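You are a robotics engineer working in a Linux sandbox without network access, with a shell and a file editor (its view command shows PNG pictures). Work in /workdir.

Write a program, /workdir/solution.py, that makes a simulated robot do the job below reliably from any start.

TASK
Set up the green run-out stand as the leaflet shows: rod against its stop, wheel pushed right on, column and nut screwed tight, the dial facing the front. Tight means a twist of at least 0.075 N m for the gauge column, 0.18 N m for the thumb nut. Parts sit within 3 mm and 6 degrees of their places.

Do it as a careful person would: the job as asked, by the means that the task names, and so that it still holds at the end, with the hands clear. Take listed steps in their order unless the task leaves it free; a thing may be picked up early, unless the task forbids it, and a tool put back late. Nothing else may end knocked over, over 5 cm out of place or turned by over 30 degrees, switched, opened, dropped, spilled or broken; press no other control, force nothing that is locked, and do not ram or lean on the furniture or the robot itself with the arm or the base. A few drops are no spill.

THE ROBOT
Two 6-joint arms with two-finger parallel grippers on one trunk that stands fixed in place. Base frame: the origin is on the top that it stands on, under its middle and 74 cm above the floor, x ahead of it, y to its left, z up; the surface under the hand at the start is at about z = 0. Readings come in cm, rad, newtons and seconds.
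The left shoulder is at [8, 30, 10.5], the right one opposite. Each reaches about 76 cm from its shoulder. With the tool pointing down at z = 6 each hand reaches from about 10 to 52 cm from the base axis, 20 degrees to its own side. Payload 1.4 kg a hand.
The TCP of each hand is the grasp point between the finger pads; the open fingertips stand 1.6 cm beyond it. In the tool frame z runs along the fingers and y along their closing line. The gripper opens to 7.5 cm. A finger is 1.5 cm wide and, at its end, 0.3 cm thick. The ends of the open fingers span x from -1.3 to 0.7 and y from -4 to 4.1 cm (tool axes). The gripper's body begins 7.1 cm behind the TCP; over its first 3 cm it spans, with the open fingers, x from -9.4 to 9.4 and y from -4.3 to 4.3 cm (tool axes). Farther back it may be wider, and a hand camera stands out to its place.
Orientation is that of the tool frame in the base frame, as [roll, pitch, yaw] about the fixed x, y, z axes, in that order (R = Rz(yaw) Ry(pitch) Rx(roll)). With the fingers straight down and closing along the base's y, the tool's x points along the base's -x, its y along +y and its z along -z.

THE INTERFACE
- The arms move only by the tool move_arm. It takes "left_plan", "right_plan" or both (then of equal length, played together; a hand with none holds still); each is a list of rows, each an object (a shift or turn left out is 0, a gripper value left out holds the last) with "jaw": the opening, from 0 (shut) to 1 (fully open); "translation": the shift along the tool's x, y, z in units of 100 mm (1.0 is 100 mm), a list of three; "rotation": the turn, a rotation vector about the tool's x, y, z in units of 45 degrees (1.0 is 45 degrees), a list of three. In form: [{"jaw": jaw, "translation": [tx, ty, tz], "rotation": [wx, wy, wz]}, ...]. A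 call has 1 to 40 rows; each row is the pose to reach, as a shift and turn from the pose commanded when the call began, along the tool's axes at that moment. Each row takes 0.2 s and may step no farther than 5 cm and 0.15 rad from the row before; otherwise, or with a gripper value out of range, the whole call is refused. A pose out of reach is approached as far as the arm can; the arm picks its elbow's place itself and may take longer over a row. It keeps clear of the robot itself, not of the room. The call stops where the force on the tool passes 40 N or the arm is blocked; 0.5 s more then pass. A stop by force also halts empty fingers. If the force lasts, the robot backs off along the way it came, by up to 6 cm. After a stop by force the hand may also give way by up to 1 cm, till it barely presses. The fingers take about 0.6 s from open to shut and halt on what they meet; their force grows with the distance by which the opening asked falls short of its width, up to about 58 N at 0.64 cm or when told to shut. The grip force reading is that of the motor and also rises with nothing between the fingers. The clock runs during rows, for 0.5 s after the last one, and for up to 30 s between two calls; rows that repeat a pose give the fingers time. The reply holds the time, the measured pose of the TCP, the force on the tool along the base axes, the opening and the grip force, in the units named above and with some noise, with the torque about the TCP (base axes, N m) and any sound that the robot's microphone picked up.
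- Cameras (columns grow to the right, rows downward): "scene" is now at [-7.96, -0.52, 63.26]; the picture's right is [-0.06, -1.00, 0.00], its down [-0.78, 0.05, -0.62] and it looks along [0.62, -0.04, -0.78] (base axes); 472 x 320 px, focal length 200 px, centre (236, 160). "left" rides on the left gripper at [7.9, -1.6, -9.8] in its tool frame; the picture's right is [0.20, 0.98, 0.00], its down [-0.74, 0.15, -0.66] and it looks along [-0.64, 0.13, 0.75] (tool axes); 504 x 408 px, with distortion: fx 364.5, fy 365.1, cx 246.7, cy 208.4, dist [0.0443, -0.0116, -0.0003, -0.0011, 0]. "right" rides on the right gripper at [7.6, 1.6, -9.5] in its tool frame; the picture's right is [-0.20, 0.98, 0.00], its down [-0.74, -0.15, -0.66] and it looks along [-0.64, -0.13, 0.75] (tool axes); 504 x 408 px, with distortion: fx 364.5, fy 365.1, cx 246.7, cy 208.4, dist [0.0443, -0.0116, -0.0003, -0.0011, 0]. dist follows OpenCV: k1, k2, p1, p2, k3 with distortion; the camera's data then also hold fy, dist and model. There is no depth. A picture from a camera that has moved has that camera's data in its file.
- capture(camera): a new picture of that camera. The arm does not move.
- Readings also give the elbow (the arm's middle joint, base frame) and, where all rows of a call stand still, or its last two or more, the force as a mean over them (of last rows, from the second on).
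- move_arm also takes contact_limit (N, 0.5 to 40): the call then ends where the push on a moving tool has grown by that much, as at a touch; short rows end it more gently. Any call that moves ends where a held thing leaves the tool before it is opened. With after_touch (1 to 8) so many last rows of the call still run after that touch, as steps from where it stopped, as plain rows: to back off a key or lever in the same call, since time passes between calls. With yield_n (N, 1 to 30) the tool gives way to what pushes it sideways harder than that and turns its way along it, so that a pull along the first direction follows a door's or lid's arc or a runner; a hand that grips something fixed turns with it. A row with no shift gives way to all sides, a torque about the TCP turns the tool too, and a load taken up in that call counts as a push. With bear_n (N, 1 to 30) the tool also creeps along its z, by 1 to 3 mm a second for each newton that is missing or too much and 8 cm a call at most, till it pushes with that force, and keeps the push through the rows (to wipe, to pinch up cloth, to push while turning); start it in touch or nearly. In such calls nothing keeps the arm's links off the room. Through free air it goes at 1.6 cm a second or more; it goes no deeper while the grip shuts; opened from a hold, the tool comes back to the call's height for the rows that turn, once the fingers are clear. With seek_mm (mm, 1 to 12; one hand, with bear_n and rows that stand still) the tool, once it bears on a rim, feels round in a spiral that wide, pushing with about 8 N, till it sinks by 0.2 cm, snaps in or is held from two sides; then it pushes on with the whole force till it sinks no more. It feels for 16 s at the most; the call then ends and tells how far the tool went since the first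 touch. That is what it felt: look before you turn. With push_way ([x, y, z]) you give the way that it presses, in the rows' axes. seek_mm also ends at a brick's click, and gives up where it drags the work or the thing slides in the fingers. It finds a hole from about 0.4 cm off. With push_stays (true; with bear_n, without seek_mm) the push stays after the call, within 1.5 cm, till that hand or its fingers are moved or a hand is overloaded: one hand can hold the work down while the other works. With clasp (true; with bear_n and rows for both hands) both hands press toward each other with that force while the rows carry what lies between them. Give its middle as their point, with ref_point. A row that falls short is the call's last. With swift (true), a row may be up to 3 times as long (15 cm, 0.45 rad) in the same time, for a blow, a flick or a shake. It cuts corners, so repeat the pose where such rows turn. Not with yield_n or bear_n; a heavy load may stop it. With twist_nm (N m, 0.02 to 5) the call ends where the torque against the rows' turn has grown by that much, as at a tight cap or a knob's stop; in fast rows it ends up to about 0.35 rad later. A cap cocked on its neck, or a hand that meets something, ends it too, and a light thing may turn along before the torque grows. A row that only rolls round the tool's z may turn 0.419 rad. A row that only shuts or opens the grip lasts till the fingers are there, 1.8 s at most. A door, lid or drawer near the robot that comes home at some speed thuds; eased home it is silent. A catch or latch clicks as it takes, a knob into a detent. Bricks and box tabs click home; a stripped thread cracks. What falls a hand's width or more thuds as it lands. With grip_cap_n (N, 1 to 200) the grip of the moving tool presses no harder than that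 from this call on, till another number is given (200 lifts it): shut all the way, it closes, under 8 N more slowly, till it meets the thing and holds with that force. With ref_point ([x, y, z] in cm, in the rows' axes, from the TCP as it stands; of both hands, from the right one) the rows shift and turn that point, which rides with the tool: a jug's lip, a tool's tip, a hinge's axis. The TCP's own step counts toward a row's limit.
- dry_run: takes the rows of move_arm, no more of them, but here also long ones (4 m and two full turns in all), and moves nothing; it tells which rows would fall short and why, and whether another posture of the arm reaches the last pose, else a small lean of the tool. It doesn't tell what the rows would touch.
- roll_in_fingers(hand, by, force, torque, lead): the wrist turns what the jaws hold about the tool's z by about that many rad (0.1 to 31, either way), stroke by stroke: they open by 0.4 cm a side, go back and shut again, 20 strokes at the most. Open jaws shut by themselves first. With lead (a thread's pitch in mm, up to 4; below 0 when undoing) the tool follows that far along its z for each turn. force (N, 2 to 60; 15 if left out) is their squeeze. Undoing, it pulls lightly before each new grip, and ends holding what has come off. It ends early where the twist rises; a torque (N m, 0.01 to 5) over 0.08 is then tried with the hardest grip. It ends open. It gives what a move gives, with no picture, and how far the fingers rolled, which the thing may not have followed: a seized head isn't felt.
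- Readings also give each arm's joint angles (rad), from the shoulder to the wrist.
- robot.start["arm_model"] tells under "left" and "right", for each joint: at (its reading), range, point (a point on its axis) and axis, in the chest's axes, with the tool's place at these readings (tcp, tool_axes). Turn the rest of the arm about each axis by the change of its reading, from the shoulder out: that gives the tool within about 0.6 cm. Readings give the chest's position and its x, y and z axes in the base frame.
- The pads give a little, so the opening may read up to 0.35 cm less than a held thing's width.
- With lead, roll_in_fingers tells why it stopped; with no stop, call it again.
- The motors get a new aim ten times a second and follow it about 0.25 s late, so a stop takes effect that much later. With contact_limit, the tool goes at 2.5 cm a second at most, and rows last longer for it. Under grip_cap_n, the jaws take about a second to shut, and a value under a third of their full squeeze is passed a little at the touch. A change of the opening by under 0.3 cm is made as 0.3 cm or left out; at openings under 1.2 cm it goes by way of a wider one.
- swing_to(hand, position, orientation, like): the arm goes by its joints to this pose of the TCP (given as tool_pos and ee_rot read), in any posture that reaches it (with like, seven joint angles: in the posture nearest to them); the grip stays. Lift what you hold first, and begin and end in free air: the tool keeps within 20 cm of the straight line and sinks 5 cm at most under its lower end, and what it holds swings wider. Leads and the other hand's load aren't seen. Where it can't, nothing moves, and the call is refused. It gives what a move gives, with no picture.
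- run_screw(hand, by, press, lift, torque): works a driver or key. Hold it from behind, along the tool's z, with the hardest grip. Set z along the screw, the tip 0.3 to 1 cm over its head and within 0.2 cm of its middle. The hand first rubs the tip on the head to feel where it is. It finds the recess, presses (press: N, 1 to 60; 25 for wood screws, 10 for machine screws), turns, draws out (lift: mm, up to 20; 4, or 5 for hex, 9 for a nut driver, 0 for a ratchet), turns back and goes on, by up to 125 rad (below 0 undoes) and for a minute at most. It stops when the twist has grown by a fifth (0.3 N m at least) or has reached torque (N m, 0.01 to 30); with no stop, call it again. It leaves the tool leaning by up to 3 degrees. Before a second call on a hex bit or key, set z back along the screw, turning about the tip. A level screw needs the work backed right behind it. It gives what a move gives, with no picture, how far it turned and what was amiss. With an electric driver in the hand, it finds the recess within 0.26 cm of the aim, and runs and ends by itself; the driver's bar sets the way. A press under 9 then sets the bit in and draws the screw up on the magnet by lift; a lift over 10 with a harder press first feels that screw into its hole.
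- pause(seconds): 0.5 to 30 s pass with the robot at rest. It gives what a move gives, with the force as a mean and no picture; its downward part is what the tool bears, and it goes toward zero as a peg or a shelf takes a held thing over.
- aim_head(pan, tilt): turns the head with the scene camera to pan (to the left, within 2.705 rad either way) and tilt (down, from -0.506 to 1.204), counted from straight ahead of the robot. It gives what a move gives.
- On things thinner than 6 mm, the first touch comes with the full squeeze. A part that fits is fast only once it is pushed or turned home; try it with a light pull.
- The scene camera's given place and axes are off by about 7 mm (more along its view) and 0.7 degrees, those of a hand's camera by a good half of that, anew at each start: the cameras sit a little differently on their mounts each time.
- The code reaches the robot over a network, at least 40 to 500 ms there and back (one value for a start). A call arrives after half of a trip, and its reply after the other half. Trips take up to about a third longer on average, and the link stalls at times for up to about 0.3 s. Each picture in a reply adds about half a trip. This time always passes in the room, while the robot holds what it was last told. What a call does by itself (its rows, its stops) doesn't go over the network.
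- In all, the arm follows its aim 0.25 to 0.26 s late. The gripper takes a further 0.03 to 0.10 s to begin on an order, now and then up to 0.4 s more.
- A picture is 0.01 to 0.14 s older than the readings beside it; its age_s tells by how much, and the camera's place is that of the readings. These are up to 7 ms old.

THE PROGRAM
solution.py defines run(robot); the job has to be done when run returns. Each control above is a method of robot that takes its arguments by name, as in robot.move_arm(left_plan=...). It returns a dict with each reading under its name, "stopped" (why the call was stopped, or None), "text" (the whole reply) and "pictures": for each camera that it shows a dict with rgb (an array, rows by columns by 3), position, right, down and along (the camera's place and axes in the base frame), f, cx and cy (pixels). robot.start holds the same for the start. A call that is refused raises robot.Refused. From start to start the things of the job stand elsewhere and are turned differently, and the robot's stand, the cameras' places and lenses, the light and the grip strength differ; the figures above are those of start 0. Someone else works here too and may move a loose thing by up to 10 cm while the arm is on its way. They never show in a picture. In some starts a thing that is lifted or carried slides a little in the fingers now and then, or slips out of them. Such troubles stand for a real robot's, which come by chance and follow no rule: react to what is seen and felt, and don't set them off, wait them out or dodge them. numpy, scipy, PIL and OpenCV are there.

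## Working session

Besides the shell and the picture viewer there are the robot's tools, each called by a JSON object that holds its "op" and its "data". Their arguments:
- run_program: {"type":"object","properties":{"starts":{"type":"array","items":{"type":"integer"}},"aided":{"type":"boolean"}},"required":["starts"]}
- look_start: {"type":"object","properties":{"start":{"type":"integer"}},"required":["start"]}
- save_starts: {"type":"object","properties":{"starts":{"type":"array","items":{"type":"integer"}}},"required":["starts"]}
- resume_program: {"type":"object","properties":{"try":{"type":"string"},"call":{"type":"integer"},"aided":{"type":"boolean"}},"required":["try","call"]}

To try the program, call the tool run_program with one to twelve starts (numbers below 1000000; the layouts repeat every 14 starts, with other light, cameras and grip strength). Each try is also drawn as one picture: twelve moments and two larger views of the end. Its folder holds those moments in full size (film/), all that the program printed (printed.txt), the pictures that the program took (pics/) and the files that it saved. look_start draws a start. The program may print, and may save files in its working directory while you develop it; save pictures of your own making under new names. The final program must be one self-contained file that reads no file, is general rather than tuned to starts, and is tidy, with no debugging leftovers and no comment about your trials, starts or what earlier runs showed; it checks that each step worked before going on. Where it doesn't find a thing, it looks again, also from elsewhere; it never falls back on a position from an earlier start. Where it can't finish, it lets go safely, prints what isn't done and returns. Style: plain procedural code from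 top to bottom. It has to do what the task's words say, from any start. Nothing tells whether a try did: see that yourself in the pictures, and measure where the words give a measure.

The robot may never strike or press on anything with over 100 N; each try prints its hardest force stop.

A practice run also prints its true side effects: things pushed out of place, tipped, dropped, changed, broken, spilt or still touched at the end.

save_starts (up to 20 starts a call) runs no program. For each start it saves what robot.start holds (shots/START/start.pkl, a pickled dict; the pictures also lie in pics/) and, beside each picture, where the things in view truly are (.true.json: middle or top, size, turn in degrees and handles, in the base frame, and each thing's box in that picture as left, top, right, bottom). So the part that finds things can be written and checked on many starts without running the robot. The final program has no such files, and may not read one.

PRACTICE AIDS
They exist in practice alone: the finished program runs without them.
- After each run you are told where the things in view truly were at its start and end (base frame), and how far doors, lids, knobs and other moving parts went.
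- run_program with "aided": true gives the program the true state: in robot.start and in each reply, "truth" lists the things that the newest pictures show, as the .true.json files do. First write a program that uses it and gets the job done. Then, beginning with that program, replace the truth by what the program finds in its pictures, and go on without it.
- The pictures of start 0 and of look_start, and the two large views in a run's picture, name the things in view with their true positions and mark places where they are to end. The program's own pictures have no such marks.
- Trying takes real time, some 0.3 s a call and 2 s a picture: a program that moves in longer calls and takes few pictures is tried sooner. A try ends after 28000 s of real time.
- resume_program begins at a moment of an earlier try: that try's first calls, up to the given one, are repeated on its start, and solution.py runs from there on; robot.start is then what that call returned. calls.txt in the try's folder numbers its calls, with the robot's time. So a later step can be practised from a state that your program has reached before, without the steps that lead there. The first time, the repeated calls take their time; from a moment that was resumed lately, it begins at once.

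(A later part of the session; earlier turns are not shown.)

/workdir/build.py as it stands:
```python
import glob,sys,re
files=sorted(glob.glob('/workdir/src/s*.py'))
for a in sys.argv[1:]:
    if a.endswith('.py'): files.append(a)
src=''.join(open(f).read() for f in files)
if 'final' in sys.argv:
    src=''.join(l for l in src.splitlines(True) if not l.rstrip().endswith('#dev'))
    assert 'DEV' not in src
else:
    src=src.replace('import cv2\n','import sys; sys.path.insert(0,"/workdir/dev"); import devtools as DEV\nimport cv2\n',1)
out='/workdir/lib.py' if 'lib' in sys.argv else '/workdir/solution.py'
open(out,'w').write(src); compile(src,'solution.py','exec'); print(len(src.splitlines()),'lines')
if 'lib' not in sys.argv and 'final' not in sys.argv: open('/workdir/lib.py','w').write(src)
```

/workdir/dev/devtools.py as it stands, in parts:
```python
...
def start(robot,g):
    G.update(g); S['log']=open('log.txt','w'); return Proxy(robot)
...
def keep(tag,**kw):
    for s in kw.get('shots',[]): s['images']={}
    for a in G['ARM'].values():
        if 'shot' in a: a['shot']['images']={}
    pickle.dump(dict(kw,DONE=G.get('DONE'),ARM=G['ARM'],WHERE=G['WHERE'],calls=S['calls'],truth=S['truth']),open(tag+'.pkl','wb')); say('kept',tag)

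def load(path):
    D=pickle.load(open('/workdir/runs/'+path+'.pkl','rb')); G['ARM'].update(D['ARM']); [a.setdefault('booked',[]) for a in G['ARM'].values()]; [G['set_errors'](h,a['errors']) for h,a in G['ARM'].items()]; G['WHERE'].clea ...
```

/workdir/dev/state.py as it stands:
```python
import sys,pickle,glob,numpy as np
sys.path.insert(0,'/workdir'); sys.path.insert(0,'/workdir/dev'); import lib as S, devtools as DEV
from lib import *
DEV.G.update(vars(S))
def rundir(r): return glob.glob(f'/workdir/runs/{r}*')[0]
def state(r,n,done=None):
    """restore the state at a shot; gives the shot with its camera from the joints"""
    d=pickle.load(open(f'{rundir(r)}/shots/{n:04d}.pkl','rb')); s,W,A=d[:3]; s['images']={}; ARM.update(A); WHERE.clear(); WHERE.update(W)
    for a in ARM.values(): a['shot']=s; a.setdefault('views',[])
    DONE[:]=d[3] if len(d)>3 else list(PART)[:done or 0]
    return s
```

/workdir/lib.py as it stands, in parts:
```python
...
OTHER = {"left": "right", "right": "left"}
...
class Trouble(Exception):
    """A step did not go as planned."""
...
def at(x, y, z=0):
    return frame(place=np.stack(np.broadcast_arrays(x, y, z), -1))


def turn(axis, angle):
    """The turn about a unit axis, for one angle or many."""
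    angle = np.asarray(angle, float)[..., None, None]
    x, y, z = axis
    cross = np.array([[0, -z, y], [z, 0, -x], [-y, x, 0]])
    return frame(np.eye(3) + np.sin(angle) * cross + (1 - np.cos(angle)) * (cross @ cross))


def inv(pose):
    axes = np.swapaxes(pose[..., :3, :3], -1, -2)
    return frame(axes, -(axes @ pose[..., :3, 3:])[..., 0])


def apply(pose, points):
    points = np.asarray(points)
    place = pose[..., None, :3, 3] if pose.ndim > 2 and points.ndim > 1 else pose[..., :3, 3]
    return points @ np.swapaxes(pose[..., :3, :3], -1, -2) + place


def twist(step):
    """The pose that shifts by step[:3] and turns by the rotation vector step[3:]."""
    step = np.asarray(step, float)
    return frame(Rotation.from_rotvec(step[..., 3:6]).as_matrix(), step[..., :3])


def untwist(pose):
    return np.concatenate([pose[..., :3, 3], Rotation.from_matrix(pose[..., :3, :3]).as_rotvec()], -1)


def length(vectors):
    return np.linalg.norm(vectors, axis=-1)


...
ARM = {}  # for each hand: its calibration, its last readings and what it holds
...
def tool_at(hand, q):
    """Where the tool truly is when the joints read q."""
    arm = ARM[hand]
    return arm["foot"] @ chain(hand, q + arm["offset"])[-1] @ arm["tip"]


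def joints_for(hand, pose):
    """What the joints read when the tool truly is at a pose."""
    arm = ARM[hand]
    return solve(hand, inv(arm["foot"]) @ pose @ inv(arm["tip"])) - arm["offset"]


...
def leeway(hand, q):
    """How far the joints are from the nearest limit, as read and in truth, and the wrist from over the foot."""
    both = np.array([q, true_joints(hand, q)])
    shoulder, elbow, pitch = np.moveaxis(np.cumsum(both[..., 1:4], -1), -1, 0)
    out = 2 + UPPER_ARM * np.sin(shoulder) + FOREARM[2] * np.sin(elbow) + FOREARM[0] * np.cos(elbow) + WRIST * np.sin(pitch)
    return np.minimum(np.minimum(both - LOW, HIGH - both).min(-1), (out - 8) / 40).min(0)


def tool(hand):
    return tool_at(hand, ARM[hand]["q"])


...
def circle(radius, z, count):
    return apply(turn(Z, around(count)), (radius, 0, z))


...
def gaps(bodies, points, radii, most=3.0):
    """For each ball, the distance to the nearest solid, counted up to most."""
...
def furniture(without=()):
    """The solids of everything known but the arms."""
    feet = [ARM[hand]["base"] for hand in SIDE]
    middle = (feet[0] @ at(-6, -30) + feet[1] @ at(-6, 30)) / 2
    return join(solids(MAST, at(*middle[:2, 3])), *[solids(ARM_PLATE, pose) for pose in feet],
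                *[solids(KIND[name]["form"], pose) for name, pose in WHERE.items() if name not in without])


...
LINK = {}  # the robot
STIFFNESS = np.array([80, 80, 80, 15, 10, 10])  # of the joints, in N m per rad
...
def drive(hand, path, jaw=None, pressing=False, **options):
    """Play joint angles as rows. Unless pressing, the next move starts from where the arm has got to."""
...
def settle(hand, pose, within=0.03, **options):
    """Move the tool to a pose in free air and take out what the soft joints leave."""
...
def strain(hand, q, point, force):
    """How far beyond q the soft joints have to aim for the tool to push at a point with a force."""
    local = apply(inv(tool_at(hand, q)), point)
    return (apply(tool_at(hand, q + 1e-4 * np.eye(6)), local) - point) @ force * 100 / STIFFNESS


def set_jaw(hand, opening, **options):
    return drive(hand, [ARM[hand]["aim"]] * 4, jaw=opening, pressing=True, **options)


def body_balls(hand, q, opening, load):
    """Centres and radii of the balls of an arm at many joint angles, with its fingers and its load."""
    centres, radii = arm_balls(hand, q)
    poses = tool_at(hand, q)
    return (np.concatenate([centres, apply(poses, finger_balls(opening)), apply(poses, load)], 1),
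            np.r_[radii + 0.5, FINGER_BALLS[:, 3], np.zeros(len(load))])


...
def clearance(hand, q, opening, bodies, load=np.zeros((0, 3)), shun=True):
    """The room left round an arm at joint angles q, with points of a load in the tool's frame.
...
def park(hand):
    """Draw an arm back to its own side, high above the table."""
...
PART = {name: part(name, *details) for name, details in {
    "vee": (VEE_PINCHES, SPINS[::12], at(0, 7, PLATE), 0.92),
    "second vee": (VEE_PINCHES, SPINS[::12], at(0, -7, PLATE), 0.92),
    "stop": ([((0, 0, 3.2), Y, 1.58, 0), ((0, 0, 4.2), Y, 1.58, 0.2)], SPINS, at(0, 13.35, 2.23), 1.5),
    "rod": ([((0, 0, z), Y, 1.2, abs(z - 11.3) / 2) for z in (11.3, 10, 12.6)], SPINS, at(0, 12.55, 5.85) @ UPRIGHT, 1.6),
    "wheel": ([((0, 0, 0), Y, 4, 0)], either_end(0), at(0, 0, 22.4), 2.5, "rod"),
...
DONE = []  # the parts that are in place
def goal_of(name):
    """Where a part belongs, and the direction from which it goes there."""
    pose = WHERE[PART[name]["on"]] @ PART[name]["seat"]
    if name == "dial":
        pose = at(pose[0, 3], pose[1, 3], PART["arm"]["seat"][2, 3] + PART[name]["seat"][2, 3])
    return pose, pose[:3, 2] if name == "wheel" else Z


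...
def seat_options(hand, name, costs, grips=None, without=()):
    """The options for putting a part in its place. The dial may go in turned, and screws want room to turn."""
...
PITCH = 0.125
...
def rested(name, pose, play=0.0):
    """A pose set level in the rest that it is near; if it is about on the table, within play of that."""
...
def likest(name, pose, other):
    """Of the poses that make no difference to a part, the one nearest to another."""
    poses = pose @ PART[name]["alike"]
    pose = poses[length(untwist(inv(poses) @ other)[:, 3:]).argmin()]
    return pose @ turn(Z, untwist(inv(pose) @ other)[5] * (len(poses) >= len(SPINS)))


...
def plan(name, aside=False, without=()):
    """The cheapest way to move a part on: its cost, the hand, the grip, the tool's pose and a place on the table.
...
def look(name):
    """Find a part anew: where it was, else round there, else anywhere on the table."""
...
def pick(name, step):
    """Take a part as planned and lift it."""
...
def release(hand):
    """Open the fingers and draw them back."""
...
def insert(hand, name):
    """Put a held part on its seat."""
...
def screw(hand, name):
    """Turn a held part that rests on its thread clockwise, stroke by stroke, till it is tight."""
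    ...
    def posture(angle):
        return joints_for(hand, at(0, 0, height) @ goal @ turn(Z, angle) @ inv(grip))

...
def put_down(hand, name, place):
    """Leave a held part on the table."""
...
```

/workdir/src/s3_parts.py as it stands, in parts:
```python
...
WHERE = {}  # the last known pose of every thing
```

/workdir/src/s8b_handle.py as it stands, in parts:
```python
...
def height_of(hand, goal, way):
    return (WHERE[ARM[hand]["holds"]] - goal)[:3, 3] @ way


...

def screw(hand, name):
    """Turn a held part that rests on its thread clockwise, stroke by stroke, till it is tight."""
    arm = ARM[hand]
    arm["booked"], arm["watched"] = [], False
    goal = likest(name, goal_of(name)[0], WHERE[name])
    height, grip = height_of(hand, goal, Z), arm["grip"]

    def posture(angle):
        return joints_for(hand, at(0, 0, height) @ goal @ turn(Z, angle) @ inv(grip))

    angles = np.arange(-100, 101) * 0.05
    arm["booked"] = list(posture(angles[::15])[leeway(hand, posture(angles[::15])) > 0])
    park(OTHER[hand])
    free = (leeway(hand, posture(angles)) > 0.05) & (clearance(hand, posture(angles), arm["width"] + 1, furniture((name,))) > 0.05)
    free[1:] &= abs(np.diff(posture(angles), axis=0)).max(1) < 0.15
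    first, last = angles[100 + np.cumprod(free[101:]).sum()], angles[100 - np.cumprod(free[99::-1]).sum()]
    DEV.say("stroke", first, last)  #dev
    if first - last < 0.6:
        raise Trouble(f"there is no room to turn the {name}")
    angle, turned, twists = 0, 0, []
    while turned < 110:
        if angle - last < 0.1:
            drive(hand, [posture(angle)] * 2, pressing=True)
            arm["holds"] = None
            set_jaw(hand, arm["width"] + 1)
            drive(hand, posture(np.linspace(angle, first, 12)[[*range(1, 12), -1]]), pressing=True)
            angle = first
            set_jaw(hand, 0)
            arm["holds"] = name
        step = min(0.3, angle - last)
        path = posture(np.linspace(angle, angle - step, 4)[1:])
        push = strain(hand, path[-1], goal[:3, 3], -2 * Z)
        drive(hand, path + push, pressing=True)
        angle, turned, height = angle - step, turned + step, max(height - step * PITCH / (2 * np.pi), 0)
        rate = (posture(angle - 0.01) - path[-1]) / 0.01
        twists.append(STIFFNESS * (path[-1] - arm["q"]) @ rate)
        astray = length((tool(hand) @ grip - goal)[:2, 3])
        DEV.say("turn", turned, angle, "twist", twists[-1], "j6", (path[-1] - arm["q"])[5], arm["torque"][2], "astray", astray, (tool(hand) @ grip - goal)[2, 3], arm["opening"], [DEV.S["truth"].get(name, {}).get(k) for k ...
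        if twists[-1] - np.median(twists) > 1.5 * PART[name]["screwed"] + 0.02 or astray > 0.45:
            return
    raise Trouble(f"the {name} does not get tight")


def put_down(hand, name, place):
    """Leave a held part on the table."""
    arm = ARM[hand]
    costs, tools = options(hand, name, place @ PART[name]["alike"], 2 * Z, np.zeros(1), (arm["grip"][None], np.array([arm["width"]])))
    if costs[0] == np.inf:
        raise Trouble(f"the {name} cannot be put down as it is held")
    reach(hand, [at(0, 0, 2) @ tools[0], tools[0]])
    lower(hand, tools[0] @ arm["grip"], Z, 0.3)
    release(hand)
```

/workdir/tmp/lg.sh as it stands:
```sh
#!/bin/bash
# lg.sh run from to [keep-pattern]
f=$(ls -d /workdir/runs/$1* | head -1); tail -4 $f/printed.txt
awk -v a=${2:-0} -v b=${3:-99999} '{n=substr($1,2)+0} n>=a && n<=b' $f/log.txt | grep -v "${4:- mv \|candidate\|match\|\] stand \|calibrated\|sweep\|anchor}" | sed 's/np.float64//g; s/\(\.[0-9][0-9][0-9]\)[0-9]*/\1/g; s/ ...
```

```bash
cd /workdir; export OMP_NUM_THREADS=1 OPENBLAS_NUM_THREADS=1; cat > tmp/t1.py <<'E'
import sys; sys.path.insert(0,'/workdir/dev')
from state import *
s=state('025',448)
name='sleeve'; hand='right'
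T=twist([16.977,-13.829,4.759,-0.343,2.773,0.061]); grip=inv(T)@rested(name,WHERE[name]); 
goal,way=goal_of(name)
tools=goal@PART[name]['alike']@inv(grip)
for t in tools:
    if t[2,2]>0.3: continue
    r=[]
    for up,back in ((0,0),(1,0),(0,1)):
        q=joints_for(hand,at(0,0,up*9.5)@t@at(0,0,-back*4.5)); r+=[leeway(hand,q),clearance(hand,q,2.56 if up else 4,furniture((name,)),shun=False)[0]]
    print(np.array(r))
E
python tmp/t1.py
```

```text
[0.598 0.22  0.195 3.    0.446 1.617]
[0.632 0.239 0.233 3.    0.484 1.633]
[0.637 0.241 0.237 3.    0.489 1.633]
[0.61  0.221 0.209 3.    0.46  1.611]
[0.554 0.24  0.148 3.    0.398 1.631]
[0.472 0.243 0.056 3.    0.307 1.63 ]
[ 0.368  0.224 -0.063  3.     0.192  1.618]
[ 0.25   0.238 -0.206  3.     0.06   1.31 ]
[ 0.128  0.246 -0.373  3.    -0.079  1.146]
[ 0.011  0.227 -0.614  3.    -0.218  1.489]
[-0.191  0.234 -0.678  3.    -0.353  1.61 ]
[-0.444  0.242 -0.727  3.    -0.485  1.634]
[-0.688  0.229 -0.762  3.    -0.702  1.634]
[-0.926  0.231 -0.927  3.    -0.931  1.489]
[-1.064  0.238 -1.059  3.    -1.064  1.146]
[-0.828  0.229 -0.824  3.    -0.836  1.311]
[-0.588  0.23  -0.738  3.    -0.604  1.624]
[-0.34   0.236 -0.693  3.    -0.389  1.631]
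[-0.083  0.227 -0.633  3.    -0.256  1.643]
[ 0.095  0.232 -0.424  3.    -0.117  1.641]
[ 0.217  0.238 -0.247  3.     0.023  1.628]
[ 0.337  0.223 -0.099  3.     0.157  1.629]
[0.446 0.236 0.027 3.    0.278 1.641]
[0.534 0.242 0.126 3.    0.376 1.632]
```

```bash
cd /workdir; export OMP_NUM_THREADS=1 OPENBLAS_NUM_THREADS=1; cat > tmp/t1.py <<'E'
import sys; sys.path.insert(0,'/workdir/dev')
from state import *
s=state('025',448)
name='sleeve'; hand='right'
T=twist([16.977,-13.829,4.759,-0.343,2.773,0.061]); grip0=inv(T)@rested(name,WHERE[name]); print(untwist(grip0))
goal,way=goal_of(name)
for d in ([0,0,0],[0,0,.15],[.1,0,0.15],[-.1,0,.15],[0,0,-.15]):
    grip=at(*d)@grip0
    print(d,seat_options(hand,name,np.zeros(1),(grip[None],np.array([2.56])))[0])
t=goal@PART[name]['alike'][0]@inv(grip0)
for up,back,op in ((0,0,4),(0,0,2.56),(1,0,2.56),(0,1,4),(.5,0,2.56),(0,.5,4)):
    q=joints_for(hand,at(0,0,up*9.5)@t@at(0,0,-back*4.5)); c,r=S.body_balls(hand,q[None],op,np.zeros((0,3))); g=gaps(furniture((name,)),c,r)[0]; g[:6]=9; i=g.argmin(); print(up,back,op,g[i],i,apply(inv(tool_at(hand,q)),c[0,i]),r[i])
E
python tmp/t1.py
```

```text
[ 1.236 -0.002  4.615  0.365 -2.771 -0.065]
[0, 0, 0] [1.922]
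[0, 0, 0.15] [inf]
[0.1, 0, 0.15] [inf]
[-0.1, 0, 0.15] [inf]
[0, 0, -0.15] [inf]
0 0 4 0.21988196215462746 63 [-1.351 -2.308 -0.35 ] 0.30812500000000004
0 0 2.56 0.14774856507765122 81 [ 0.23 -1.66 -1.2 ] 0.38
1 0 2.56 3.0 6 [ 18.02  -11.569 -23.63 ] 5.7
0 1 4 1.617334890663748 37 [-0.432 -2.153  1.45 ] 0.15302083333333336
0.5 0 2.56 0.8728571541866648 47 [-0.015 -1.476  0.95 ] 0.19642361111111112
0 0.5 4 0.34930835144455874 37 [-0.432 -2.153  1.45 ] 0.15302083333333336
```

```bash
cd /workdir && cat > tmp/sub.py <<'E'
def sub(f,a,b,n=1):
    import glob
    f=glob.glob('/workdir/src/'+f+'*')[0] if not f.endswith('.py') else f
    s=open(f).read(); assert s.count(a)>=1,(f,a); assert n==0 or s.count(a)==1,('many',f,a); open(f,'w').write(s.replace(a,b))
E
python - <<'E'
import sys; sys.path.insert(0,'tmp'); from sub import sub
sub('s2','circle(0.98 * r1, z1, 16)] for r0, z0, r1, z1 in cones]','circle(0.98 * r1, z1, 16)] for r0, z0, r1, z1 in cones\n              if z1 - z0 > 1.1 * abs(r1 - r0)]')
sub('s8a','''    The hand has to come and go along its fingers, and to move with the part by lift.
    """
''','''    The hand has to come and go along its fingers, and to move with the part by lift.
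    A grip that is given, being already made, may use up some of the margins.
    """
    slack = 0.2 if grips else 0
''')
sub('s8a','keep = (lowest.min(1) > 0.05) & (tools[:, 2, 2] < 0.3)','keep = (lowest.min(1) + slack > 0.05) & (tools[:, 2, 2] < 0.3 + slack)')
sub('s8a','free = np.minimum(free, leeway(hand, q))','free = np.minimum(free, leeway(hand, q) + slack / 5)')
sub('s8a','bodies, shun=False))','bodies, shun=False) + slack)')
E
cat > dev/main_x8.py <<'E'

def move(name, aside=False):
    for k in range(4):
        look(name); step = plan(name, aside); DEV.say('plan', name, step['cost'], step['hand'], untwist(step['tool']), step['place'] is not None and untwist(step['place'])); hand = step['hand']
        pick(name, step)
        if step['place'] is None:
            insert(hand, name); return hand
        put_down(hand, name, step['place'])
        if aside: return

def run(robot):
    robot = DEV.start(robot, globals()); LINK['robot'] = robot
    DEV.load('025_start0/column')
    for name in ('sleeve', 'arm'):
        release(move(name)); look(name); DONE.append(name); DEV.keep(name); DEV.say(DEV.S['truth'][name])
    hand = move('nut'); DEV.keep('nut_on', hand=hand); DEV.say(DEV.S['truth']['nut'])
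E
python build.py dev/main_x8.py
```

```text
1719 lines
```

{"op": "resume_program", "data": {"try": "025_start0", "call": 442, "aided": true}}

```text
start 0: the program ran to its end; ended at 1162 s after 103 calls; force stops 0; side effects: ro nut is still touched; picture: runs/026_start0/film.png
truly, at the start (base frame, cm): dowelled vee block middle [16.1, 18.8, 2.3], turned 64.0 degrees; dowelled vee block middle [27.0, 30.6, 2.3], turned 95.0 degrees; end stop middle [38.2, -38.0, 3.7], turned -84.0 degrees; test rod middle [44.4, 32.6, 3.2], turned -79.0 degrees; turning wheel middle [38.5, 27.4, 4.2], turned -79.0 degrees; height sleeve middle [47.4, -17.2, 2.5], turned -88.0 degrees; gauge arm middle [43.7, -28.8, 0.7], turned -90.0 degrees; dial gauge middle [40.0, -13.8, 3.2], turned -112.0 degrees; gauge column middle [16.2, -24.1, 0.9], turned -147.0 degrees; thumb nut middle [29.5, -28.2, 0.8], turned 48.0 degrees; cradle board middle [40.9, 31.9, 1.6], turned -79.0 degrees; gauge board middle [42.2, -37.6, 2.8], turned -84.0 degrees; leaflet middle [62.4, 2.1, 13.3], turned -90.0 degrees
truly, at the end (base frame, cm): dowelled vee block middle [30.0, 3.5, 4.5], turned 90.0 degrees; dowelled vee block middle [30.0, -10.5, 4.5], turned 90.0 degrees; end stop middle [30.0, 9.9, 4.9], turned 33.0 degrees; test rod middle [30.0, -2.8, 5.9], turned -90.0 degrees; turning wheel middle [30.0, -13.2, 5.8], turned -90.0 degrees; height sleeve middle [37.0, -3.5, 6.9], turned -106.0 degrees; gauge arm middle [35.9, -3.5, 10.1], turned -90.0 degrees; dial gauge middle [16.4, -2.0, 1.0], turned 56.0 degrees; gauge column middle [37.0, -3.5, 7.3], turned -32.0 degrees; thumb nut middle [37.0, -3.5, 12.4], turned -15.0 degrees; leaflet middle [62.4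, 2.1, 13.3], turned -90.0 degrees; cradle board middle [40.9, 31.9, 1.6], turned -79.0 degrees; gauge board middle [42.1, -37.6, 2.8], turned -84.0 degrees
```

```bash
cd /workdir; W=200 tmp/lg.sh 026 0 9999 ' mv \|candidate\|match\|anchor\|measure'
```

```text
[446 973s] look sleeve 0.867 [ 17.363 -13.759 0.139 0.001 0.006 0.023] ((0.162), (0.013))
[446 973s] plan sleeve 1.805 right [ 17.278 -13.947 3.663 -1.36 2.295 0.364] False
[448 979s] stand-off sleeve 0.761 0.364 0.006 [ 17.185 -14.071 0.139 -0. -0. 0.004]
[453 987s] gripped sleeve 2.5 2.56
[458 998s] held sleeve [ 7.268 0.147 18.975 -1.198 2.887 -0.004]
[460 1001s] lower 8.593 8.375 [-0.01 -0.01 8.375] [-0.007 0.002 0. ]
[461 1003s] lower 8.243 8.066 [ 0.033 -0.043 8.066] [ 0.002 0. -0.005]
[462 1004s] lower 7.893 7.654 [-0.02 0.037 7.654] [ 0.002 0. -0.002]
[463 1006s] lower 7.543 7.341 [0.003 0.03 7.341] [ 0.004 -0.001 -0.003]
[464 1007s] lower 7.193 6.944 [ 0.007 -0.026 6.944] [ 0.002 -0. -0.005]
[465 1008s] lower 6.665 6.444 [-0.027 -0.005 6.444] [ 0.003 0.001 -0.003]
[466 1010s] lower 5.887 5.818 [ 0.056 -0.046 5.818] [ 0.003 -0.005 -0.004]
[467 1011s] lower 4.887 4.68 [ 0.011 -0.038 4.68 ] [ 0.002 -0.003 -0.004]
[468 1013s] lower 3.887 3.807 [-0. -0.025 3.807] [ 0.003 -0.005 -0.002]
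[469 1014s] lower 2.887 2.876 [ 0.019 -0.042 2.876] [ 0.004 -0.005 -0.002]
[470 1016s] lower 1.887 1.999 [-0.012 -0.06 1.999] [ 0.006 -0.008 -0.002]
[471 1017s] lower 0.887 1.039 [ 0.008 -0.058 1.039] [ 0.006 -0.008 -0.002]
[472 1018s] lower -0.113 0.059 [-0.001 -0.067 0.059] [ 0.006 -0.008 -0.002]
[473 1020s] lower -1.113 -0.103 [-0.019 -0.015 -0.103] [ 0.011 -0.014 -0.002]
[473 1020s] inserted sleeve 0 -0.103
[481 1040s] look sleeve 0.831 [ 6.989 0.025 9.309 -1.353 2.833 -0.003] ((0.157), (0.020))
[481 1040s] kept sleeve
[481 1040s] {'name': 'height sleeve', 'centre': [37.0, -3.5, 6.9], 'size': [2.6, 2.6, 5.0], 'yaw': -106.0, 'tilt': 0, 'foot_top_z': [4.4, 9.4]}
[485 1049s] look arm 0.855 [ 14.702 -25.24 0.094 0.004 0.002 0.003] ((0.152), (0.004))
[485 1049s] plan arm 3.579 right [ 13.259 -25.248 1.922 -0.005 2.793 0.001] False
[487 1054s] stand-off arm 0.754 0.16 0.005 [ 14.797 -25.375 0.096 0. -0. 0.001]
[493 1063s] gripped arm 2.12 2.2
[498 1076s] held arm [ 7.123 -0.106 13.913 -0.007 -0.017 -0.003]
[501 1081s] lower 3.555 3.512 [-0.032 0.183 3.512] [0.003 0.005 0. ]
[502 1082s] lower 3.525 3.34 [-0.075 0. 3.34 ] [-0.002 0.005 -0.002]
[503 1084s] lower 3.495 3.412 [ 0.002 -0.096 3.412] [-0.002 0.004 -0.003]
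[504 1085s] lower 3.465 3.28 [0.108 0.075 3.28 ] [ 0.004 -0.001 -0.002]
[505 1086s] lower 3.115 2.958 [ 0.061 -0.07 2.958] [ 0.001 0.002 -0.004]
[506 1088s] lower 2.765 2.589 [ 0.016 -0.061 2.589] [-0. 0.002 -0.005]
[507 1089s] lower 2.415 2.178 [ 0.012 -0.026 2.178] [-0. 0.002 -0.003]
[508 1091s] lower 2.004 1.8 [-0.009 -0.035 1.8 ] [-0.001 0.004 -0.003]
[509 1092s] lower 1.404 1.196 [ 0.002 -0.031 1.196] [ 0.002 0.002 -0.004]
[510 1094s] lower 0.502 0.219 [ 0.042 -0.044 0.219] [-0. 0.002 -0.005]
[511 1095s] lower -0.498 -0.017 [ 0.03 0.039 -0.017] [ 0.008 -0.008 -0.003]
[512 1097s] lower -1.498 -0.074 [ 0.044 0.033 -0.074] [ 0.018 -0.018 -0.002]
[512 1097s] inserted arm 0 -0.074
[520 1116s] look arm 0.665 [ 6.969 0.013 9.386 -0.01 0.005 -0.003] ((0.097), (0.036))
[520 1116s] kept arm
[520 1116s] {'name': 'gauge arm', 'centre': [35.9, -3.5, 10.1], 'size': [2.2, 14.1, 1.4], 'yaw': -90.0, 'tilt': 0, 'foot_top_z': [9.4, 10.8]}
[524 1125s] look nut 0.768 [ -0.541 -24.709 0.02 -0.009 -0.013 0.041] ((0.151), (0.024))
[524 1125s] plan nut 3.608 right [ -0.533 -25.146 2.022 -2.076 1.992 0.366] False
[526 1129s] stand-off nut 0.717 0.155 0.016 [ -0.471 -24.835 0.02 -0. -0. -0.025]
[529 1135s] gripped nut 2.67 2.8
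[534 1147s] held nut [ 7.278 -0.078 15.438 0.81 -2.997 0.031]
[537 1152s] lower 2.212 2.33 [0.034 0.003 2.33 ] [ 0.002 -0.003 0. ]
[538 1154s] lower 1.847 1.869 [0.003 0.068 1.869] [-0. -0.004 -0.001]
[539 1155s] lower 1.497 1.483 [0.034 0.013 1.483] [-0.001 -0.003 -0.001]
[540 1156s] lower 1.147 1.419 [ 0.003 -0.003 1.419] [ 0.003 -0.003 -0. ]
[541 1158s] lower 0.797 1.034 [-0.091 -0.017 1.034] [-0.001 -0.001 -0. ]
[542 1159s] lower 0.447 0.743 [ 0.03 -0.079 0.743] [-0. -0.003 -0.002]
[543 1161s] lower 0.018 0.724 [-0.005 -0.047 0.724] [ 0.003 -0.007 -0.001]
[543 1161s] inserted nut 0 0.724
[545 1161s] held nut [ 7.041 -0.038 13.138 0.802 -3.009 0.015]
[545 1161s] kept nut_on
[545 1161s] {'name': 'thumb nut', 'centre': [37.0, -3.5, 12.4], 'size': [2.8, 2.8, 1.6], 'yaw': -15.0, 'tilt': 0, 'foot_top_z': [11.6, 13.2]}
```

```bash
cd /workdir && cat > dev/main_x9.py <<'E'

def run(robot):
    robot = DEV.start(robot, globals()); LINK['robot'] = robot
    hand = DEV.load('026_start0/nut_on')['hand']; name = 'nut'
    PART[name]['screwed'] = 0.6
    screw(hand, name); release(hand); look(name); DONE.append(name); DEV.keep(name)
E
python - <<'E'
import sys; sys.path.insert(0,'tmp'); from sub import sub
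sub('s8b','step = min(0.3, angle - last)','step = min(0.3 if turned < 35 else 0.1, angle - last)')
sub('s8b','while turned < 110:','while turned < 46:')
E
python build.py dev/main_x9.py
```

```text
1709 lines
```

{"op": "resume_program", "data": {"try": "026_start0", "call": 545, "aided": true}}

```text
start 0: the program ran to its end; ended at 1213 s after 28 calls; force stops 0; side effects: none; picture: runs/027_start0/film.png
truly, at the start (base frame, cm): dowelled vee block middle [16.1, 18.8, 2.3], turned 64.0 degrees; dowelled vee block middle [27.0, 30.6, 2.3], turned 95.0 degrees; end stop middle [38.2, -38.0, 3.7], turned -84.0 degrees; test rod middle [44.4, 32.6, 3.2], turned -79.0 degrees; turning wheel middle [38.5, 27.4, 4.2], turned -79.0 degrees; height sleeve middle [47.4, -17.2, 2.5], turned -88.0 degrees; gauge arm middle [43.7, -28.8, 0.7], turned -90.0 degrees; dial gauge middle [40.0, -13.8, 3.2], turned -112.0 degrees; gauge column middle [16.2, -24.1, 0.9], turned -147.0 degrees; thumb nut middle [29.5, -28.2, 0.8], turned 48.0 degrees; cradle board middle [40.9, 31.9, 1.6], turned -79.0 degrees; gauge board middle [42.2, -37.6, 2.8], turned -84.0 degrees; leaflet middle [62.4, 2.1, 13.3], turned -90.0 degrees
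truly, at the end (base frame, cm): dowelled vee block middle [30.0, 3.5, 4.5], turned 90.0 degrees; dowelled vee block middle [30.0, -10.5, 4.5], turned 90.0 degrees; test rod middle [30.0, -2.8, 5.9], turned -90.0 degrees; turning wheel middle [30.0, -13.2, 5.8], turned -90.0 degrees; height sleeve middle [37.0, -3.5, 7.0], turned 142.0 degrees; gauge arm middle [35.9, -3.6, 10.2], turned -89.0 degrees; dial gauge middle [16.4, -2.0, 1.0], turned 56.0 degrees; gauge column middle [37.0, -3.5, 7.4], turned -144.0 degrees; thumb nut middle [37.0, -3.5, 12.5], turned -123.0 degrees; cradle board middle [40.9, 31.9, 1.6], turned -79.0 degrees; leaflet middle [62.4, 2.1, 13.3], turned -90.0 degrees; gauge board middle [42.1, -37.6, 2.8], turned -84.0 degrees
```

```bash
cd /workdir; W=200 tmp/lg.sh 027 0 9999 'candidate\|match\|anchor\|measure' | cut -c1-190; python tmp/sh.py 026 2 2 -c nut,70 544 545;
```

```text
[546 1165s] mv l 14 [ 0.92 33.42 31.71] lag [-0.2 0.1 0.22] [ 0.004 -0.009 0.01 ] F [-0.4 0.2 -1.4] T [ 0.01 -0.04 0. ] w 7.47 0.0 
[546 1165s] stroke 1.25 -1.6
[547 1167s] mv r 3 [ 6.57 -0.48 13.58] lag [-0.3 -0.2 -0.63] [-0.017 0.023 0.02 ] F [1.1 0.1 3.2] T [ 0. 0.04 -0.21] w 2.67 58.0 
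[547 1167s] turn 0.3 -0.3 twist 0.253 j6 -0.019 -0.21 astray 0.081 0.749 2.67 [1.0, [11.6, 13.2]]
[548 1168s] mv r 3 [ 6.71 -0.53 13.6 ] lag [-0.26 -0.28 -0.65] [-0.025 0.026 0.007] F [2.4 1.8 2.9] T [ 0.1 0.06 -0.09] w 2.67 57.5 
[548 1168s] turn 0.6 -0.6 twist 0.34 j6 -0.008 -0.09 astray 0.063 0.775 2.67 [19.0, [11.6, 13.2]]
[549 1170s] mv r 3 [ 6.94 -0.65 13.58] lag [-0.26 -0.23 -0.62] [-0.025 0.021 0.007] F [-4.7 -3.3 -3.5] T [ 0.08 -0.09 -0.14] w 2.67 57.8 
[549 1170s] turn 0.9 -0.9 twist 0.403 j6 -0.007 -0.14 astray 0.092 0.762 2.67 [36.0, [11.6, 13.2]]
[550 1171s] mv r 3 [ 7.12 -0.67 13.61] lag [-0.18 -0.2 -0.62] [-0.021 0.021 0.01 ] F [1.3 1.7 3. ] T [-0.2 0.18 -0.11] w 2.67 57.7 
[550 1171s] turn 1.2 -1.2 twist 0.691 j6 -0.012 -0.11 astray 0.082 0.786 2.67 [53.0, [11.6, 13.2]]
[551 1173s] mv r 3 [ 7.22 -0.51 13.64] lag [-0.03 -0.28 -0.63] [-0.022 0.019 0.007] F [6.2 4.1 4. ] T [-0.15 0.23 -0.04] w 2.67 57.2 
[551 1173s] turn 1.5 -1.5 twist 0.905 j6 -0.011 -0.04 astray 0.109 0.818 2.67 [71.0, [11.6, 13.2]]
[552 1174s] mv r 3 [ 7.31 -0.52 13.63] lag [-0.04 -0.23 -0.61] [-0.021 0.018 0.012] F [-2.2 -0.6 0. ] T [-0.1 0.14 -0.03] w 2.67 57.6 
[552 1174s] turn 1.6 -1.6 twist 1.155 j6 -0.015 -0.03 astray 0.077 0.803 2.67 [76.0, [11.6, 13.2]]
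[553 1175s] mv r 2 [ 7.31 -0.47 13.69] lag [-0.01 -0.12 -0.15] [-0.004 0.006 0.006] F [ 1.6 0.8 -0.2] T [ 0.07 -0.09 -0.08] w 2.67 57.5 
[554 1177s] mv r 4 [ 7.35 -0.48 13.7 ] lag [-0.05 -0.11 -0.17] [-0.006 0.009 0.002] F [ 0.4 -1.3 -0.5] T [-0.01 0.01 -0.01] w 3.77 0.1 
[555 1183s] mv r 27 [ 6.59 0.54 13.94] lag [-0.05 -0.07 -0.4 ] [-0.018 0.013 -0.002] F [-0.7 -2. -0.2] T [0.02 0. 0.06] w 3.77 0.0 
[556 1185s] mv r 4 [ 6.44 0.42 13.93] lag [ 0.11 0.05 -0.39] [-0.012 0.007 -0.005] F [-1.3 -2.8 -0.4] T [ 0.01 -0.02 0.05] w 2.67 58.1 
[557 1186s] mv r 3 [ 6.35 0.28 13.9 ] lag [-0.12 -0.02 -0.91] [-0.015 0.028 0.005] F [0.9 2.4 4.5] T [-0.08 0.11 -0.07] w 2.67 57.2 
[557 1186s] turn 1.9 0.95 twist -0.31 j6 -0.007 -0.07 astray 0.088 1.073 2.67 [93.0, [11.6, 13.2]]
[558 1188s] mv r 3 [ 6.37 0.05 13.9 ] lag [-0.24 -0.04 -0.94] [-0.018 0.03 0.005] F [2.5 2.5 4.6] T [-0.11 0.03 -0.06] w 2.67 58.3 
[558 1188s] turn 2.2 0.65 twist -0.255 j6 -0.003 -0.06 astray 0.083 1.075 2.67 [110.0, [11.6, 13.2]]
[559 1189s] mv r 3 [ 6.31 -0.05 13.92] lag [-0.21 -0.19 -1. ] [-0.018 0.031 0.009] F [1.3 1.4 3.4] T [ 0.13 0.14 -0.05] w 2.7 57.6 
[559 1189s] turn 2.5 0.35 twist 0.107 j6 -0.01 -0.05 astray 0.036 1.1 2.7 [127.0, [11.6, 13.2]]
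[560 1191s] mv r 3 [ 6.39 -0.25 13.89] lag [-0.26 -0.21 -1. ] [-0.023 0.033 0.007] F [1.2 1.8 4.1] T [ 0.08 0.17 -0.07] w 2.7 58.2 
[560 1191s] turn 2.8 0.05 twist 0.002 j6 -0.007 -0.07 astray 0.01 1.075 2.7 [144.0, [11.6, 13.2]]
[561 1192s] mv r 3 [ 6.5 -0.39 13.91] lag [-0.26 -0.27 -1.02] [-0.027 0.028 0.01 ] F [1.5 1. 4.3] T [ 0.02 0.11 -0.08] w 2.7 58.4 
[561 1192s] turn 3.1 -0.25 twist 0.141 j6 -0.011 -0.08 astray 0.036 1.087 2.7 [161.0, [11.6, 13.2]]
[562 1194s] mv r 3 [ 6.63 -0.5 13.87] lag [-0.21 -0.29 -0.98] [-0.034 0.03 0.01 ] F [-1.2 -1. 3. ] T [ 0.11 0.17 -0.07] w 2.67 57.9 
[562 1194s] turn 3.4 -0.55 twist 0.391 j6 -0.012 -0.07 astray 0.055 1.057 2.67 [178.0, [11.6, 13.2]]
[563 1195s] mv r 3 [ 6.85 -0.59 13.89] lag [-0.21 -0.27 -0.99] [-0.03 0.025 0.014] F [-5.6 -3.8 0.2] T [ 0.15 0.02 -0.12] w 2.67 57.9 
[563 1195s] turn 3.7 -0.85 twist 0.482 j6 -0.016 -0.12 astray 0.061 1.076 2.67 [-165.0, [11.6, 13.2]]
[564 1196s] mv r 3 [ 6.99 -0.58 13.89] lag [-0.1 -0.29 -0.96] [-0.035 0.024 0.017] F [-0.6 -1.2 1.7] T [-0.06 0.36 -0.04] w 2.67 58.2 
[564 1196s] turn 4.0 -1.15 twist 1.1 j6 -0.02 -0.04 astray 0.083 1.075 2.67 [-148.0, [11.6, 13.3]]
[565 1198s] mv r 3 [ 7.18 -0.5 13.9 ] lag [-0.03 -0.3 -0.94] [-0.028 0.019 0.015] F [-3.8 -2.4 -0.7] T [ 0.05 0.11 -0.05] w 2.67 57.9 
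[565 1198s] turn 4.3 -1.45 twist 0.843 j6 -0.019 -0.05 astray 0.131 1.075 2.67 [-131.0, [11.7, 13.3]]
[566 1200s] mv r 3 [ 7.26 -0.48 13.92] lag [ 0.01 -0.26 -0.95] [-0.031 0.019 0.017] F [-2.6 -0.9 1.7] T [-0.14 0.3 -0.1 ] w 2.67 57.9 
[566 1200s] turn 4.45 -1.6 twist 1.318 j6 -0.02 -0.1 astray 0.118 1.094 2.67 [-123.0, [11.7, 13.3]]
[567 1202s] mv r 5 [ 7.33 -0.57 14.05] lag [-0.07 0.09 -0.13] [-0.003 0.002 0.009] F [7.3 4.4 3.9] T [-0.31 0.28 0.03] w 2.67 58.3 
[568 1203s] mv r 4 [ 7.23 -0.47 14.02] lag [ 0.03 -0.01 -0.1 ] [-0.003 0.002 0.004] F [-0.1 0.4 -0.4] T [-0.02 0.01 -0.05] w 4.17 0.1 
[569 1206s] mv r 8 [ 9.56 -0.92 18.28] lag [-1.41 -1.2 -0.27] [-0.055 0.081 -0.002] F [-3. -1.6 -3.1] T [ 0.29 -0.41 0.02] w 4.17 0.0 
[570 1208s] mv r 7 [ 3.89 -2.98 20.43] lag [ 1.16 0.99 -0.16] [ 0.047 -0.081 -0.005] F [0.6 0.5 0.9] T [-0.02 -0.03 0.02] w 7.47 0.0 
[572 1213s] mv r 15 [ 0.02 2.63 17.54] lag [-0.06 0.04 -0.2 ] [-0.008 0.005 0.011] F [ 0.5 -2.1 -0.4] T [0.01 0.02 0. ] w 7.47 0.1 
[573 1213s] look nut 0.422 [ 7.026 -0.039 13.17 -2.861 1.258 0.036] ((0.464), (0.026))
[573 1213s] search nut 14 0.094
[573 1213s] kept nut
[544, 545]
```

View /workdir/tmp/a.png

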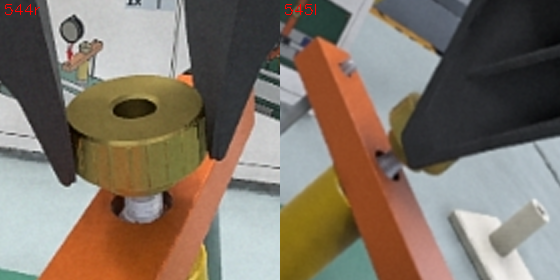

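```bash
cd /workdir && python - <<'E'
import sys; sys.path.insert(0,'tmp'); from sub import sub
sub('s8b','return joints_for(hand, at(0, 0, height) @ goal @ turn(Z, angle) @ inv(grip))','return joints_for(hand, at(*goal[:2, 3], height) @ turn(Z, angle) @ at(*-goal[:2, 3]) @ goal @ inv(grip))')
sub('s8b','drive(hand, path + push, pressing=True)','reply = drive(hand, path + push, pressing=True)')
sub('s8b','''        rate = (posture(angle - 0.01) - path[-1]) / 0.01
        twists.append(STIFFNESS * (path[-1] - arm["q"]) @ rate)
''','''        twists.append(untwist(tool(hand) @ inv(tool_at(hand, path[-1])))[5] * 10)
''')
sub('s8b','''    goal = likest(name, goal_of(name)[0], WHERE[name])
    height, grip''','''    goal = likest(name, goal_of(name)[0], WHERE[name])
    DEV.keep("screw", hand=hand)  #dev
    height, grip''')
sub('s8b','''        if angle - last < 0.1:
''','''        if angle - last < 0.1:
            DEV.keep(f"stroke{turned:.0f}", hand=hand)  #dev
''')
E
python build.py dev/main_x9.py
```

```text
1710 lines
```

{"op": "resume_program", "data": {"try": "026_start0", "call": 545, "aided": true}}

```text
start 0: the program ran to its end; ended at 1522 s after 193 calls; force stops 0; side effects: none; picture: runs/028_start0/film.png
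truly, at the start (base frame, cm): dowelled vee block middle [16.1, 18.8, 2.3], turned 64.0 degrees; dowelled vee block middle [27.0, 30.6, 2.3], turned 95.0 degrees; end stop middle [38.2, -38.0, 3.7], turned -84.0 degrees; test rod middle [44.4, 32.6, 3.2], turned -79.0 degrees; turning wheel middle [38.5, 27.4, 4.2], turned -79.0 degrees; height sleeve middle [47.4, -17.2, 2.5], turned -88.0 degrees; gauge arm middle [43.7, -28.8, 0.7], turned -90.0 degrees; dial gauge middle [40.0, -13.8, 3.2], turned -112.0 degrees; gauge column middle [16.2, -24.1, 0.9], turned -147.0 degrees; thumb nut middle [29.5, -28.2, 0.8], turned 48.0 degrees; cradle board middle [40.9, 31.9, 1.6], turned -79.0 degrees; gauge board middle [42.2, -37.6, 2.8], turned -84.0 degrees; leaflet middle [62.4, 2.1, 13.3], turned -90.0 degrees
truly, at the end (base frame, cm): dowelled vee block middle [30.0, 3.5, 4.5], turned 90.0 degrees; dowelled vee block middle [30.0, -10.5, 4.5], turned 90.0 degrees; end stop middle [30.0, 9.9, 4.9], turned 33.0 degrees; test rod middle [30.0, -2.8, 5.9], turned -90.0 degrees; turning wheel middle [30.0, -13.2, 5.8], turned -90.0 degrees; height sleeve middle [37.0, -3.5, 6.9], turned -106.0 degrees; gauge arm middle [35.9, -3.5, 10.1], turned -90.0 degrees; dial gauge middle [16.4, -2.0, 1.0], turned 56.0 degrees; gauge column middle [37.0, -3.5, 7.3], turned -32.0 degrees; thumb nut middle [37.0, -3.5, 11.7], turned 98.0 degrees; leaflet middle [62.4, 2.1, 13.3], turned -90.0 degrees; gauge board middle [42.1, -37.6, 2.8], turned -84.0 degrees; cradle board middle [40.9, 31.9, 1.6], turned -79.0 degrees
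```

```bash
cd /workdir; grep "\] turn\|stroke\|look\|sound\|crack\|hear" runs/028_start0/log.txt | awk '/\] turn/{printf "%s %s tw %s j6 %s Tz %s as %s h %s %s %s\n",$5,$6,$8,$10,$11,$13,$14,$16,$17; next}{print}' | awk 'NR<24 || NR>100 && (NR%2==0 || NR>150)' | cut -c1-120
```

```text
[546 1165s cpu1] stroke 1.6 -1.25
0.3 -0.3 tw 0.087 j6 0.009 Tz 0.1 as 0.025 h 0.726 [-31.0, [11.6,
0.6 -0.6 tw 0.12 j6 0.01 Tz 0.04 as 0.063 h 0.744 [-48.0, [11.6,
0.9 -0.9 tw 0.127 j6 0.013 Tz 0.08 as 0.064 h 0.731 [-65.0, [11.5,
1.2 -1.2 tw 0.042 j6 0.001 Tz 0.08 as 0.141 h 0.722 [-83.0, [11.5,
[550 1171s cpu1] kept stroke1
1.5 1.3 tw 0.079 j6 0.004 Tz 0.11 as 0.257 h 1.135 [-99.0, [11.5,
1.8 1.0 tw 0.061 j6 0.004 Tz 0.08 as 0.232 h 1.137 [-117.0, [11.5,
2.1 0.7 tw 0.083 j6 0.006 Tz 0.07 as 0.236 h 1.12 [-134.0, [11.5,
2.4 0.4 tw 0.06 j6 0.005 Tz 0.03 as 0.256 h 1.107 [-151.0, [11.5,
2.7 0.1 tw 0.07 j6 0.007 Tz 0.06 as 0.233 h 1.107 [-168.0, [11.5,
3.0 -0.2 tw 0.081 j6 0.009 Tz 0.1 as 0.194 h 1.072 [175.0, [11.5,
3.3 -0.5 tw 0.1 j6 0.012 Tz 0.06 as 0.174 h 1.055 [158.0, [11.5,
3.6 -0.8 tw 0.046 j6 0.005 Tz 0.11 as 0.13 h 1.059 [141.0, [11.5,
3.9 -1.1 tw 0.114 j6 0.013 Tz 0.11 as 0.164 h 1.051 [124.0, [11.5,
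4.05 -1.25 tw 0.091 j6 0.01 Tz 0.1 as 0.221 h 1.09 [115.0, [11.5,
[564 1196s cpu1] kept stroke4
4.35 1.3 tw 0.098 j6 0.008 Tz 0.07 as 0.236 h 1.061 [99.0, [11.5,
4.65 1.0 tw 0.068 j6 0.003 Tz 0.06 as 0.283 h 1.015 [81.0, [11.5,
4.95 0.7 tw 0.063 j6 0.005 Tz -0.05 as 0.248 h 1.051 [64.0, [11.5,
5.25 0.4 tw 0.093 j6 0.008 Tz 0.08 as 0.256 h 1.027 [46.0, [11.5,
5.55 0.1 tw 0.053 j6 0.005 Tz 0.11 as 0.237 h 1.029 [29.0, [11.5,
5.85 -0.2 tw 0.132 j6 0.015 Tz 0.1 as 0.21 h 0.991 [12.0, [11.4,
26.4 -0.8 tw 0.042 j6 0.005 Tz 0.08 as 0.152 h 0.606 [-85.0, [11.0,
26.85 -1.25 tw 0.002 j6 -0.003 Tz 0.08 as 0.119 h 0.633 [-111.0, [11.0,
27.15 1.3 tw 0.108 j6 0.004 Tz 0.05 as 0.393 h 0.635 [-128.0, [11.0,
27.75 0.7 tw 0.091 j6 0.003 Tz 0.12 as 0.411 h 0.586 [-163.0, [11.0,
28.35 0.1 tw 0.043 j6 0.003 Tz 0.1 as 0.347 h 0.608 [163.0, [11.0,
28.95 -0.5 tw 0.023 j6 0.003 Tz 0.05 as 0.216 h 0.559 [129.0, [11.0,
29.55 -1.1 tw 0.066 j6 0.008 Tz 0.11 as 0.205 h 0.495 [95.0, [11.0,
[690 1426s cpu2] kept stroke30
30.3 1.0 tw 0.044 j6 -0.003 Tz 0.06 as 0.366 h 0.602 [52.0, [11.0,
30.9 0.4 tw 0.036 j6 -0.0 Tz 0.11 as 0.315 h 0.564 [17.0, [11.0,
31.5 -0.2 tw 0.065 j6 0.006 Tz 0.11 as 0.243 h 0.513 [-17.0, [10.9,
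32.1 -0.8 tw 0.104 j6 0.011 Tz 0.08 as 0.127 h 0.552 [-52.0, [10.9,
32.55 -1.25 tw 0.093 j6 0.008 Tz 0.1 as 0.161 h 0.54 [-78.0, [10.9,
32.85 1.3 tw 0.036 j6 -0.004 Tz 0.08 as 0.381 h 0.536 [-95.0, [10.9,
33.45 0.7 tw 0.144 j6 0.008 Tz 0.08 as 0.415 h 0.484 [-129.0, [10.9,
34.05 0.1 tw 0.056 j6 0.004 Tz 0.11 as 0.345 h 0.519 [-164.0, [10.9,
34.65 -0.5 tw 0.073 j6 0.009 Tz 0.06 as 0.252 h 0.458 [162.0, [10.9,
35.25 -1.1 tw 0.038 j6 0.003 Tz 0.1 as 0.177 h 0.436 [127.0, [10.9,
[718 1477s cpu2] kept stroke35
35.55 1.4 tw 0.091 j6 0.001 Tz 0.05 as 0.394 h 0.434 [110.0, [10.9,
35.75 1.2 tw 0.116 j6 0.001 Tz 0.06 as 0.527 h 0.448 [98.0, [10.9,
[738 1521s cpu3] look nut 0.639 [ 7.05  -0.051 12.397 -2.144  2.293  0.001] (np.float64(0.812132040223146), np.float64(0
```

```bash
cd /workdir && python - <<'E'
import re
s=open('src/s8b_handle.py').read()
a=s.index('def screw('); b=s.index('def put_down(')
s=s[:a]+'''def screw(hand, name):
    """Turn a held part that rests on its thread clockwise, stroke by stroke, till it is tight."""
    arm, seat = ARM[hand], goal_of(name)[0]
    grasp = inv(seat) @ likest(name, seat, WHERE[name]) @ inv(arm["grip"])
    height = height_of(hand, likest(name, seat, WHERE[name]), Z)

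    def posture(angle):
        return joints_for(hand, seat @ at(0, 0, height) @ turn(Z, angle) @ grasp)

    angles = np.arange(-100, 101) * 0.05
    free = leeway(hand, posture(angles)) > 0.05
    arm["booked"] = list(posture(angles[free][::10]))
    park(OTHER[hand])
    free &= clearance(hand, posture(angles), arm["width"] + 1, furniture((name,))) > 0.05
    free[1:] &= abs(np.diff(posture(angles), axis=0)).max(1) < 0.15
    first, last = angles[100 + np.cumprod(free[101:]).sum()], angles[100 - np.cumprod(free[99::-1]).sum()]
    DEV.say("stroke", first, last)  #dev
    if first - last < 0.6:
        raise Trouble(f"there is no room to turn the {name}")
    angle, turned, twists, centre = 0, 0, [], inv(tool(hand)) @ at(*WHERE[name][:3, 3])
    while turned < 9:
        if angle - last < 0.1:
            drive(hand, [posture(angle)] * 2, pressing=True)
            arm["holds"] = None
            set_jaw(hand, arm["width"] + 1)
            arm["aim"] = arm["q"]
            drive(hand, posture(np.linspace(angle, first, 12)[1:]))
            angle = first
            settle(hand, tool_at(hand, posture(angle)), 0.12)
            set_jaw(hand, 0)
            arm["holds"], centre = name, inv(tool(hand)) @ seat @ at(0, 0, height)
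        step = min(0.1, angle - last)
        path = posture(np.linspace(angle, angle - step, 3)[1:])
        push = strain(hand, path[-1], seat[:3, 3], -2 * Z)
        reply = drive(hand, path + push, pressing=True)
        angle, turned, height = angle - step, turned + step, max(height - step * PITCH / (2 * np.pi), 0)
        twists.append(untwist(tool(hand) @ inv(tool_at(hand, path[-1])))[5] * 10)
        astray = length((tool(hand) @ centre - seat)[:2, 3])
        DEV.say("turn", turned, angle, "twist", twists[-1], "j6", (path[-1] - arm["q"])[5], arm["torque"][2], "astray", astray, (tool(hand) @ centre - seat)[2, 3], arm["opening"], [DEV.S["truth"].get(name, {}).get(k) for k in ("yaw", "foot_top_z")])  #dev
        if twists[-1] - np.median(twists) > 1.5 * PART[name]["screwed"] + 0.02 or astray > 0.8:
            return
    raise Trouble(f"the {name} does not get tight")


'''+s[b:]
open('src/s8b_handle.py','w').write(s)
E
cat > dev/main_x9.py <<'E'

def run(robot):
    robot = DEV.start(robot, globals()); LINK['robot'] = robot
    hand = DEV.load('028_start0/stroke35')['hand']; name = 'nut'
    PART[name]['screwed'] = 0.9
    ARM[hand]['grip'] = inv(tool(hand)) @ likest(name, at(7, 0, 10.9), WHERE[name]); WHERE[name] = tool(hand) @ ARM[hand]['grip']
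    try: screw(hand, name)
    except Trouble as t: print(t)
    release(hand); look(name); DONE.append(name); DEV.keep(name)
E
python build.py dev/main_x9.py
```

```text
1713 lines
```

{"op": "resume_program", "data": {"try": "028_start0", "call": 718, "aided": true}}

```text
start 0: the program ran to its end; ended at 1653 s after 118 calls; force stops 0; side effects: none; picture: runs/029_start0/film.png
truly, at the start (base frame, cm): dowelled vee block middle [16.1, 18.8, 2.3], turned 64.0 degrees; dowelled vee block middle [27.0, 30.6, 2.3], turned 95.0 degrees; end stop middle [38.2, -38.0, 3.7], turned -84.0 degrees; test rod middle [44.4, 32.6, 3.2], turned -79.0 degrees; turning wheel middle [38.5, 27.4, 4.2], turned -79.0 degrees; height sleeve middle [47.4, -17.2, 2.5], turned -88.0 degrees; gauge arm middle [43.7, -28.8, 0.7], turned -90.0 degrees; dial gauge middle [40.0, -13.8, 3.2], turned -112.0 degrees; gauge column middle [16.2, -24.1, 0.9], turned -147.0 degrees; thumb nut middle [29.5, -28.2, 0.8], turned 48.0 degrees; cradle board middle [40.9, 31.9, 1.6], turned -79.0 degrees; gauge board middle [42.2, -37.6, 2.8], turned -84.0 degrees; leaflet middle [62.4, 2.1, 13.3], turned -90.0 degrees
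truly, at the end (base frame, cm): dowelled vee block middle [30.0, 3.5, 4.5], turned 90.0 degrees; dowelled vee block middle [30.0, -10.5, 4.5], turned 90.0 degrees; end stop middle [30.0, 9.9, 4.9], turned 33.0 degrees; test rod middle [30.0, -2.8, 5.9], turned -90.0 degrees; turning wheel middle [30.0, -13.2, 5.8], turned -90.0 degrees; height sleeve middle [37.0, -3.5, 6.9], turned -106.0 degrees; gauge arm middle [35.9, -3.4, 10.1], turned -91.0 degrees; dial gauge middle [16.4, -2.0, 1.0], turned 56.0 degrees; gauge column middle [37.0, -3.5, 7.3], turned -32.0 degrees; thumb nut middle [37.0, -3.5, 11.6], turned -49.0 degrees; leaflet middle [62.4, 2.1, 13.3], turned -90.0 degrees; cradle board middle [40.9, 31.9, 1.6], turned -79.0 degrees; gauge board middle [42.1, -37.6, 2.8], turned -84.0 degrees
the nut does not get tight
```

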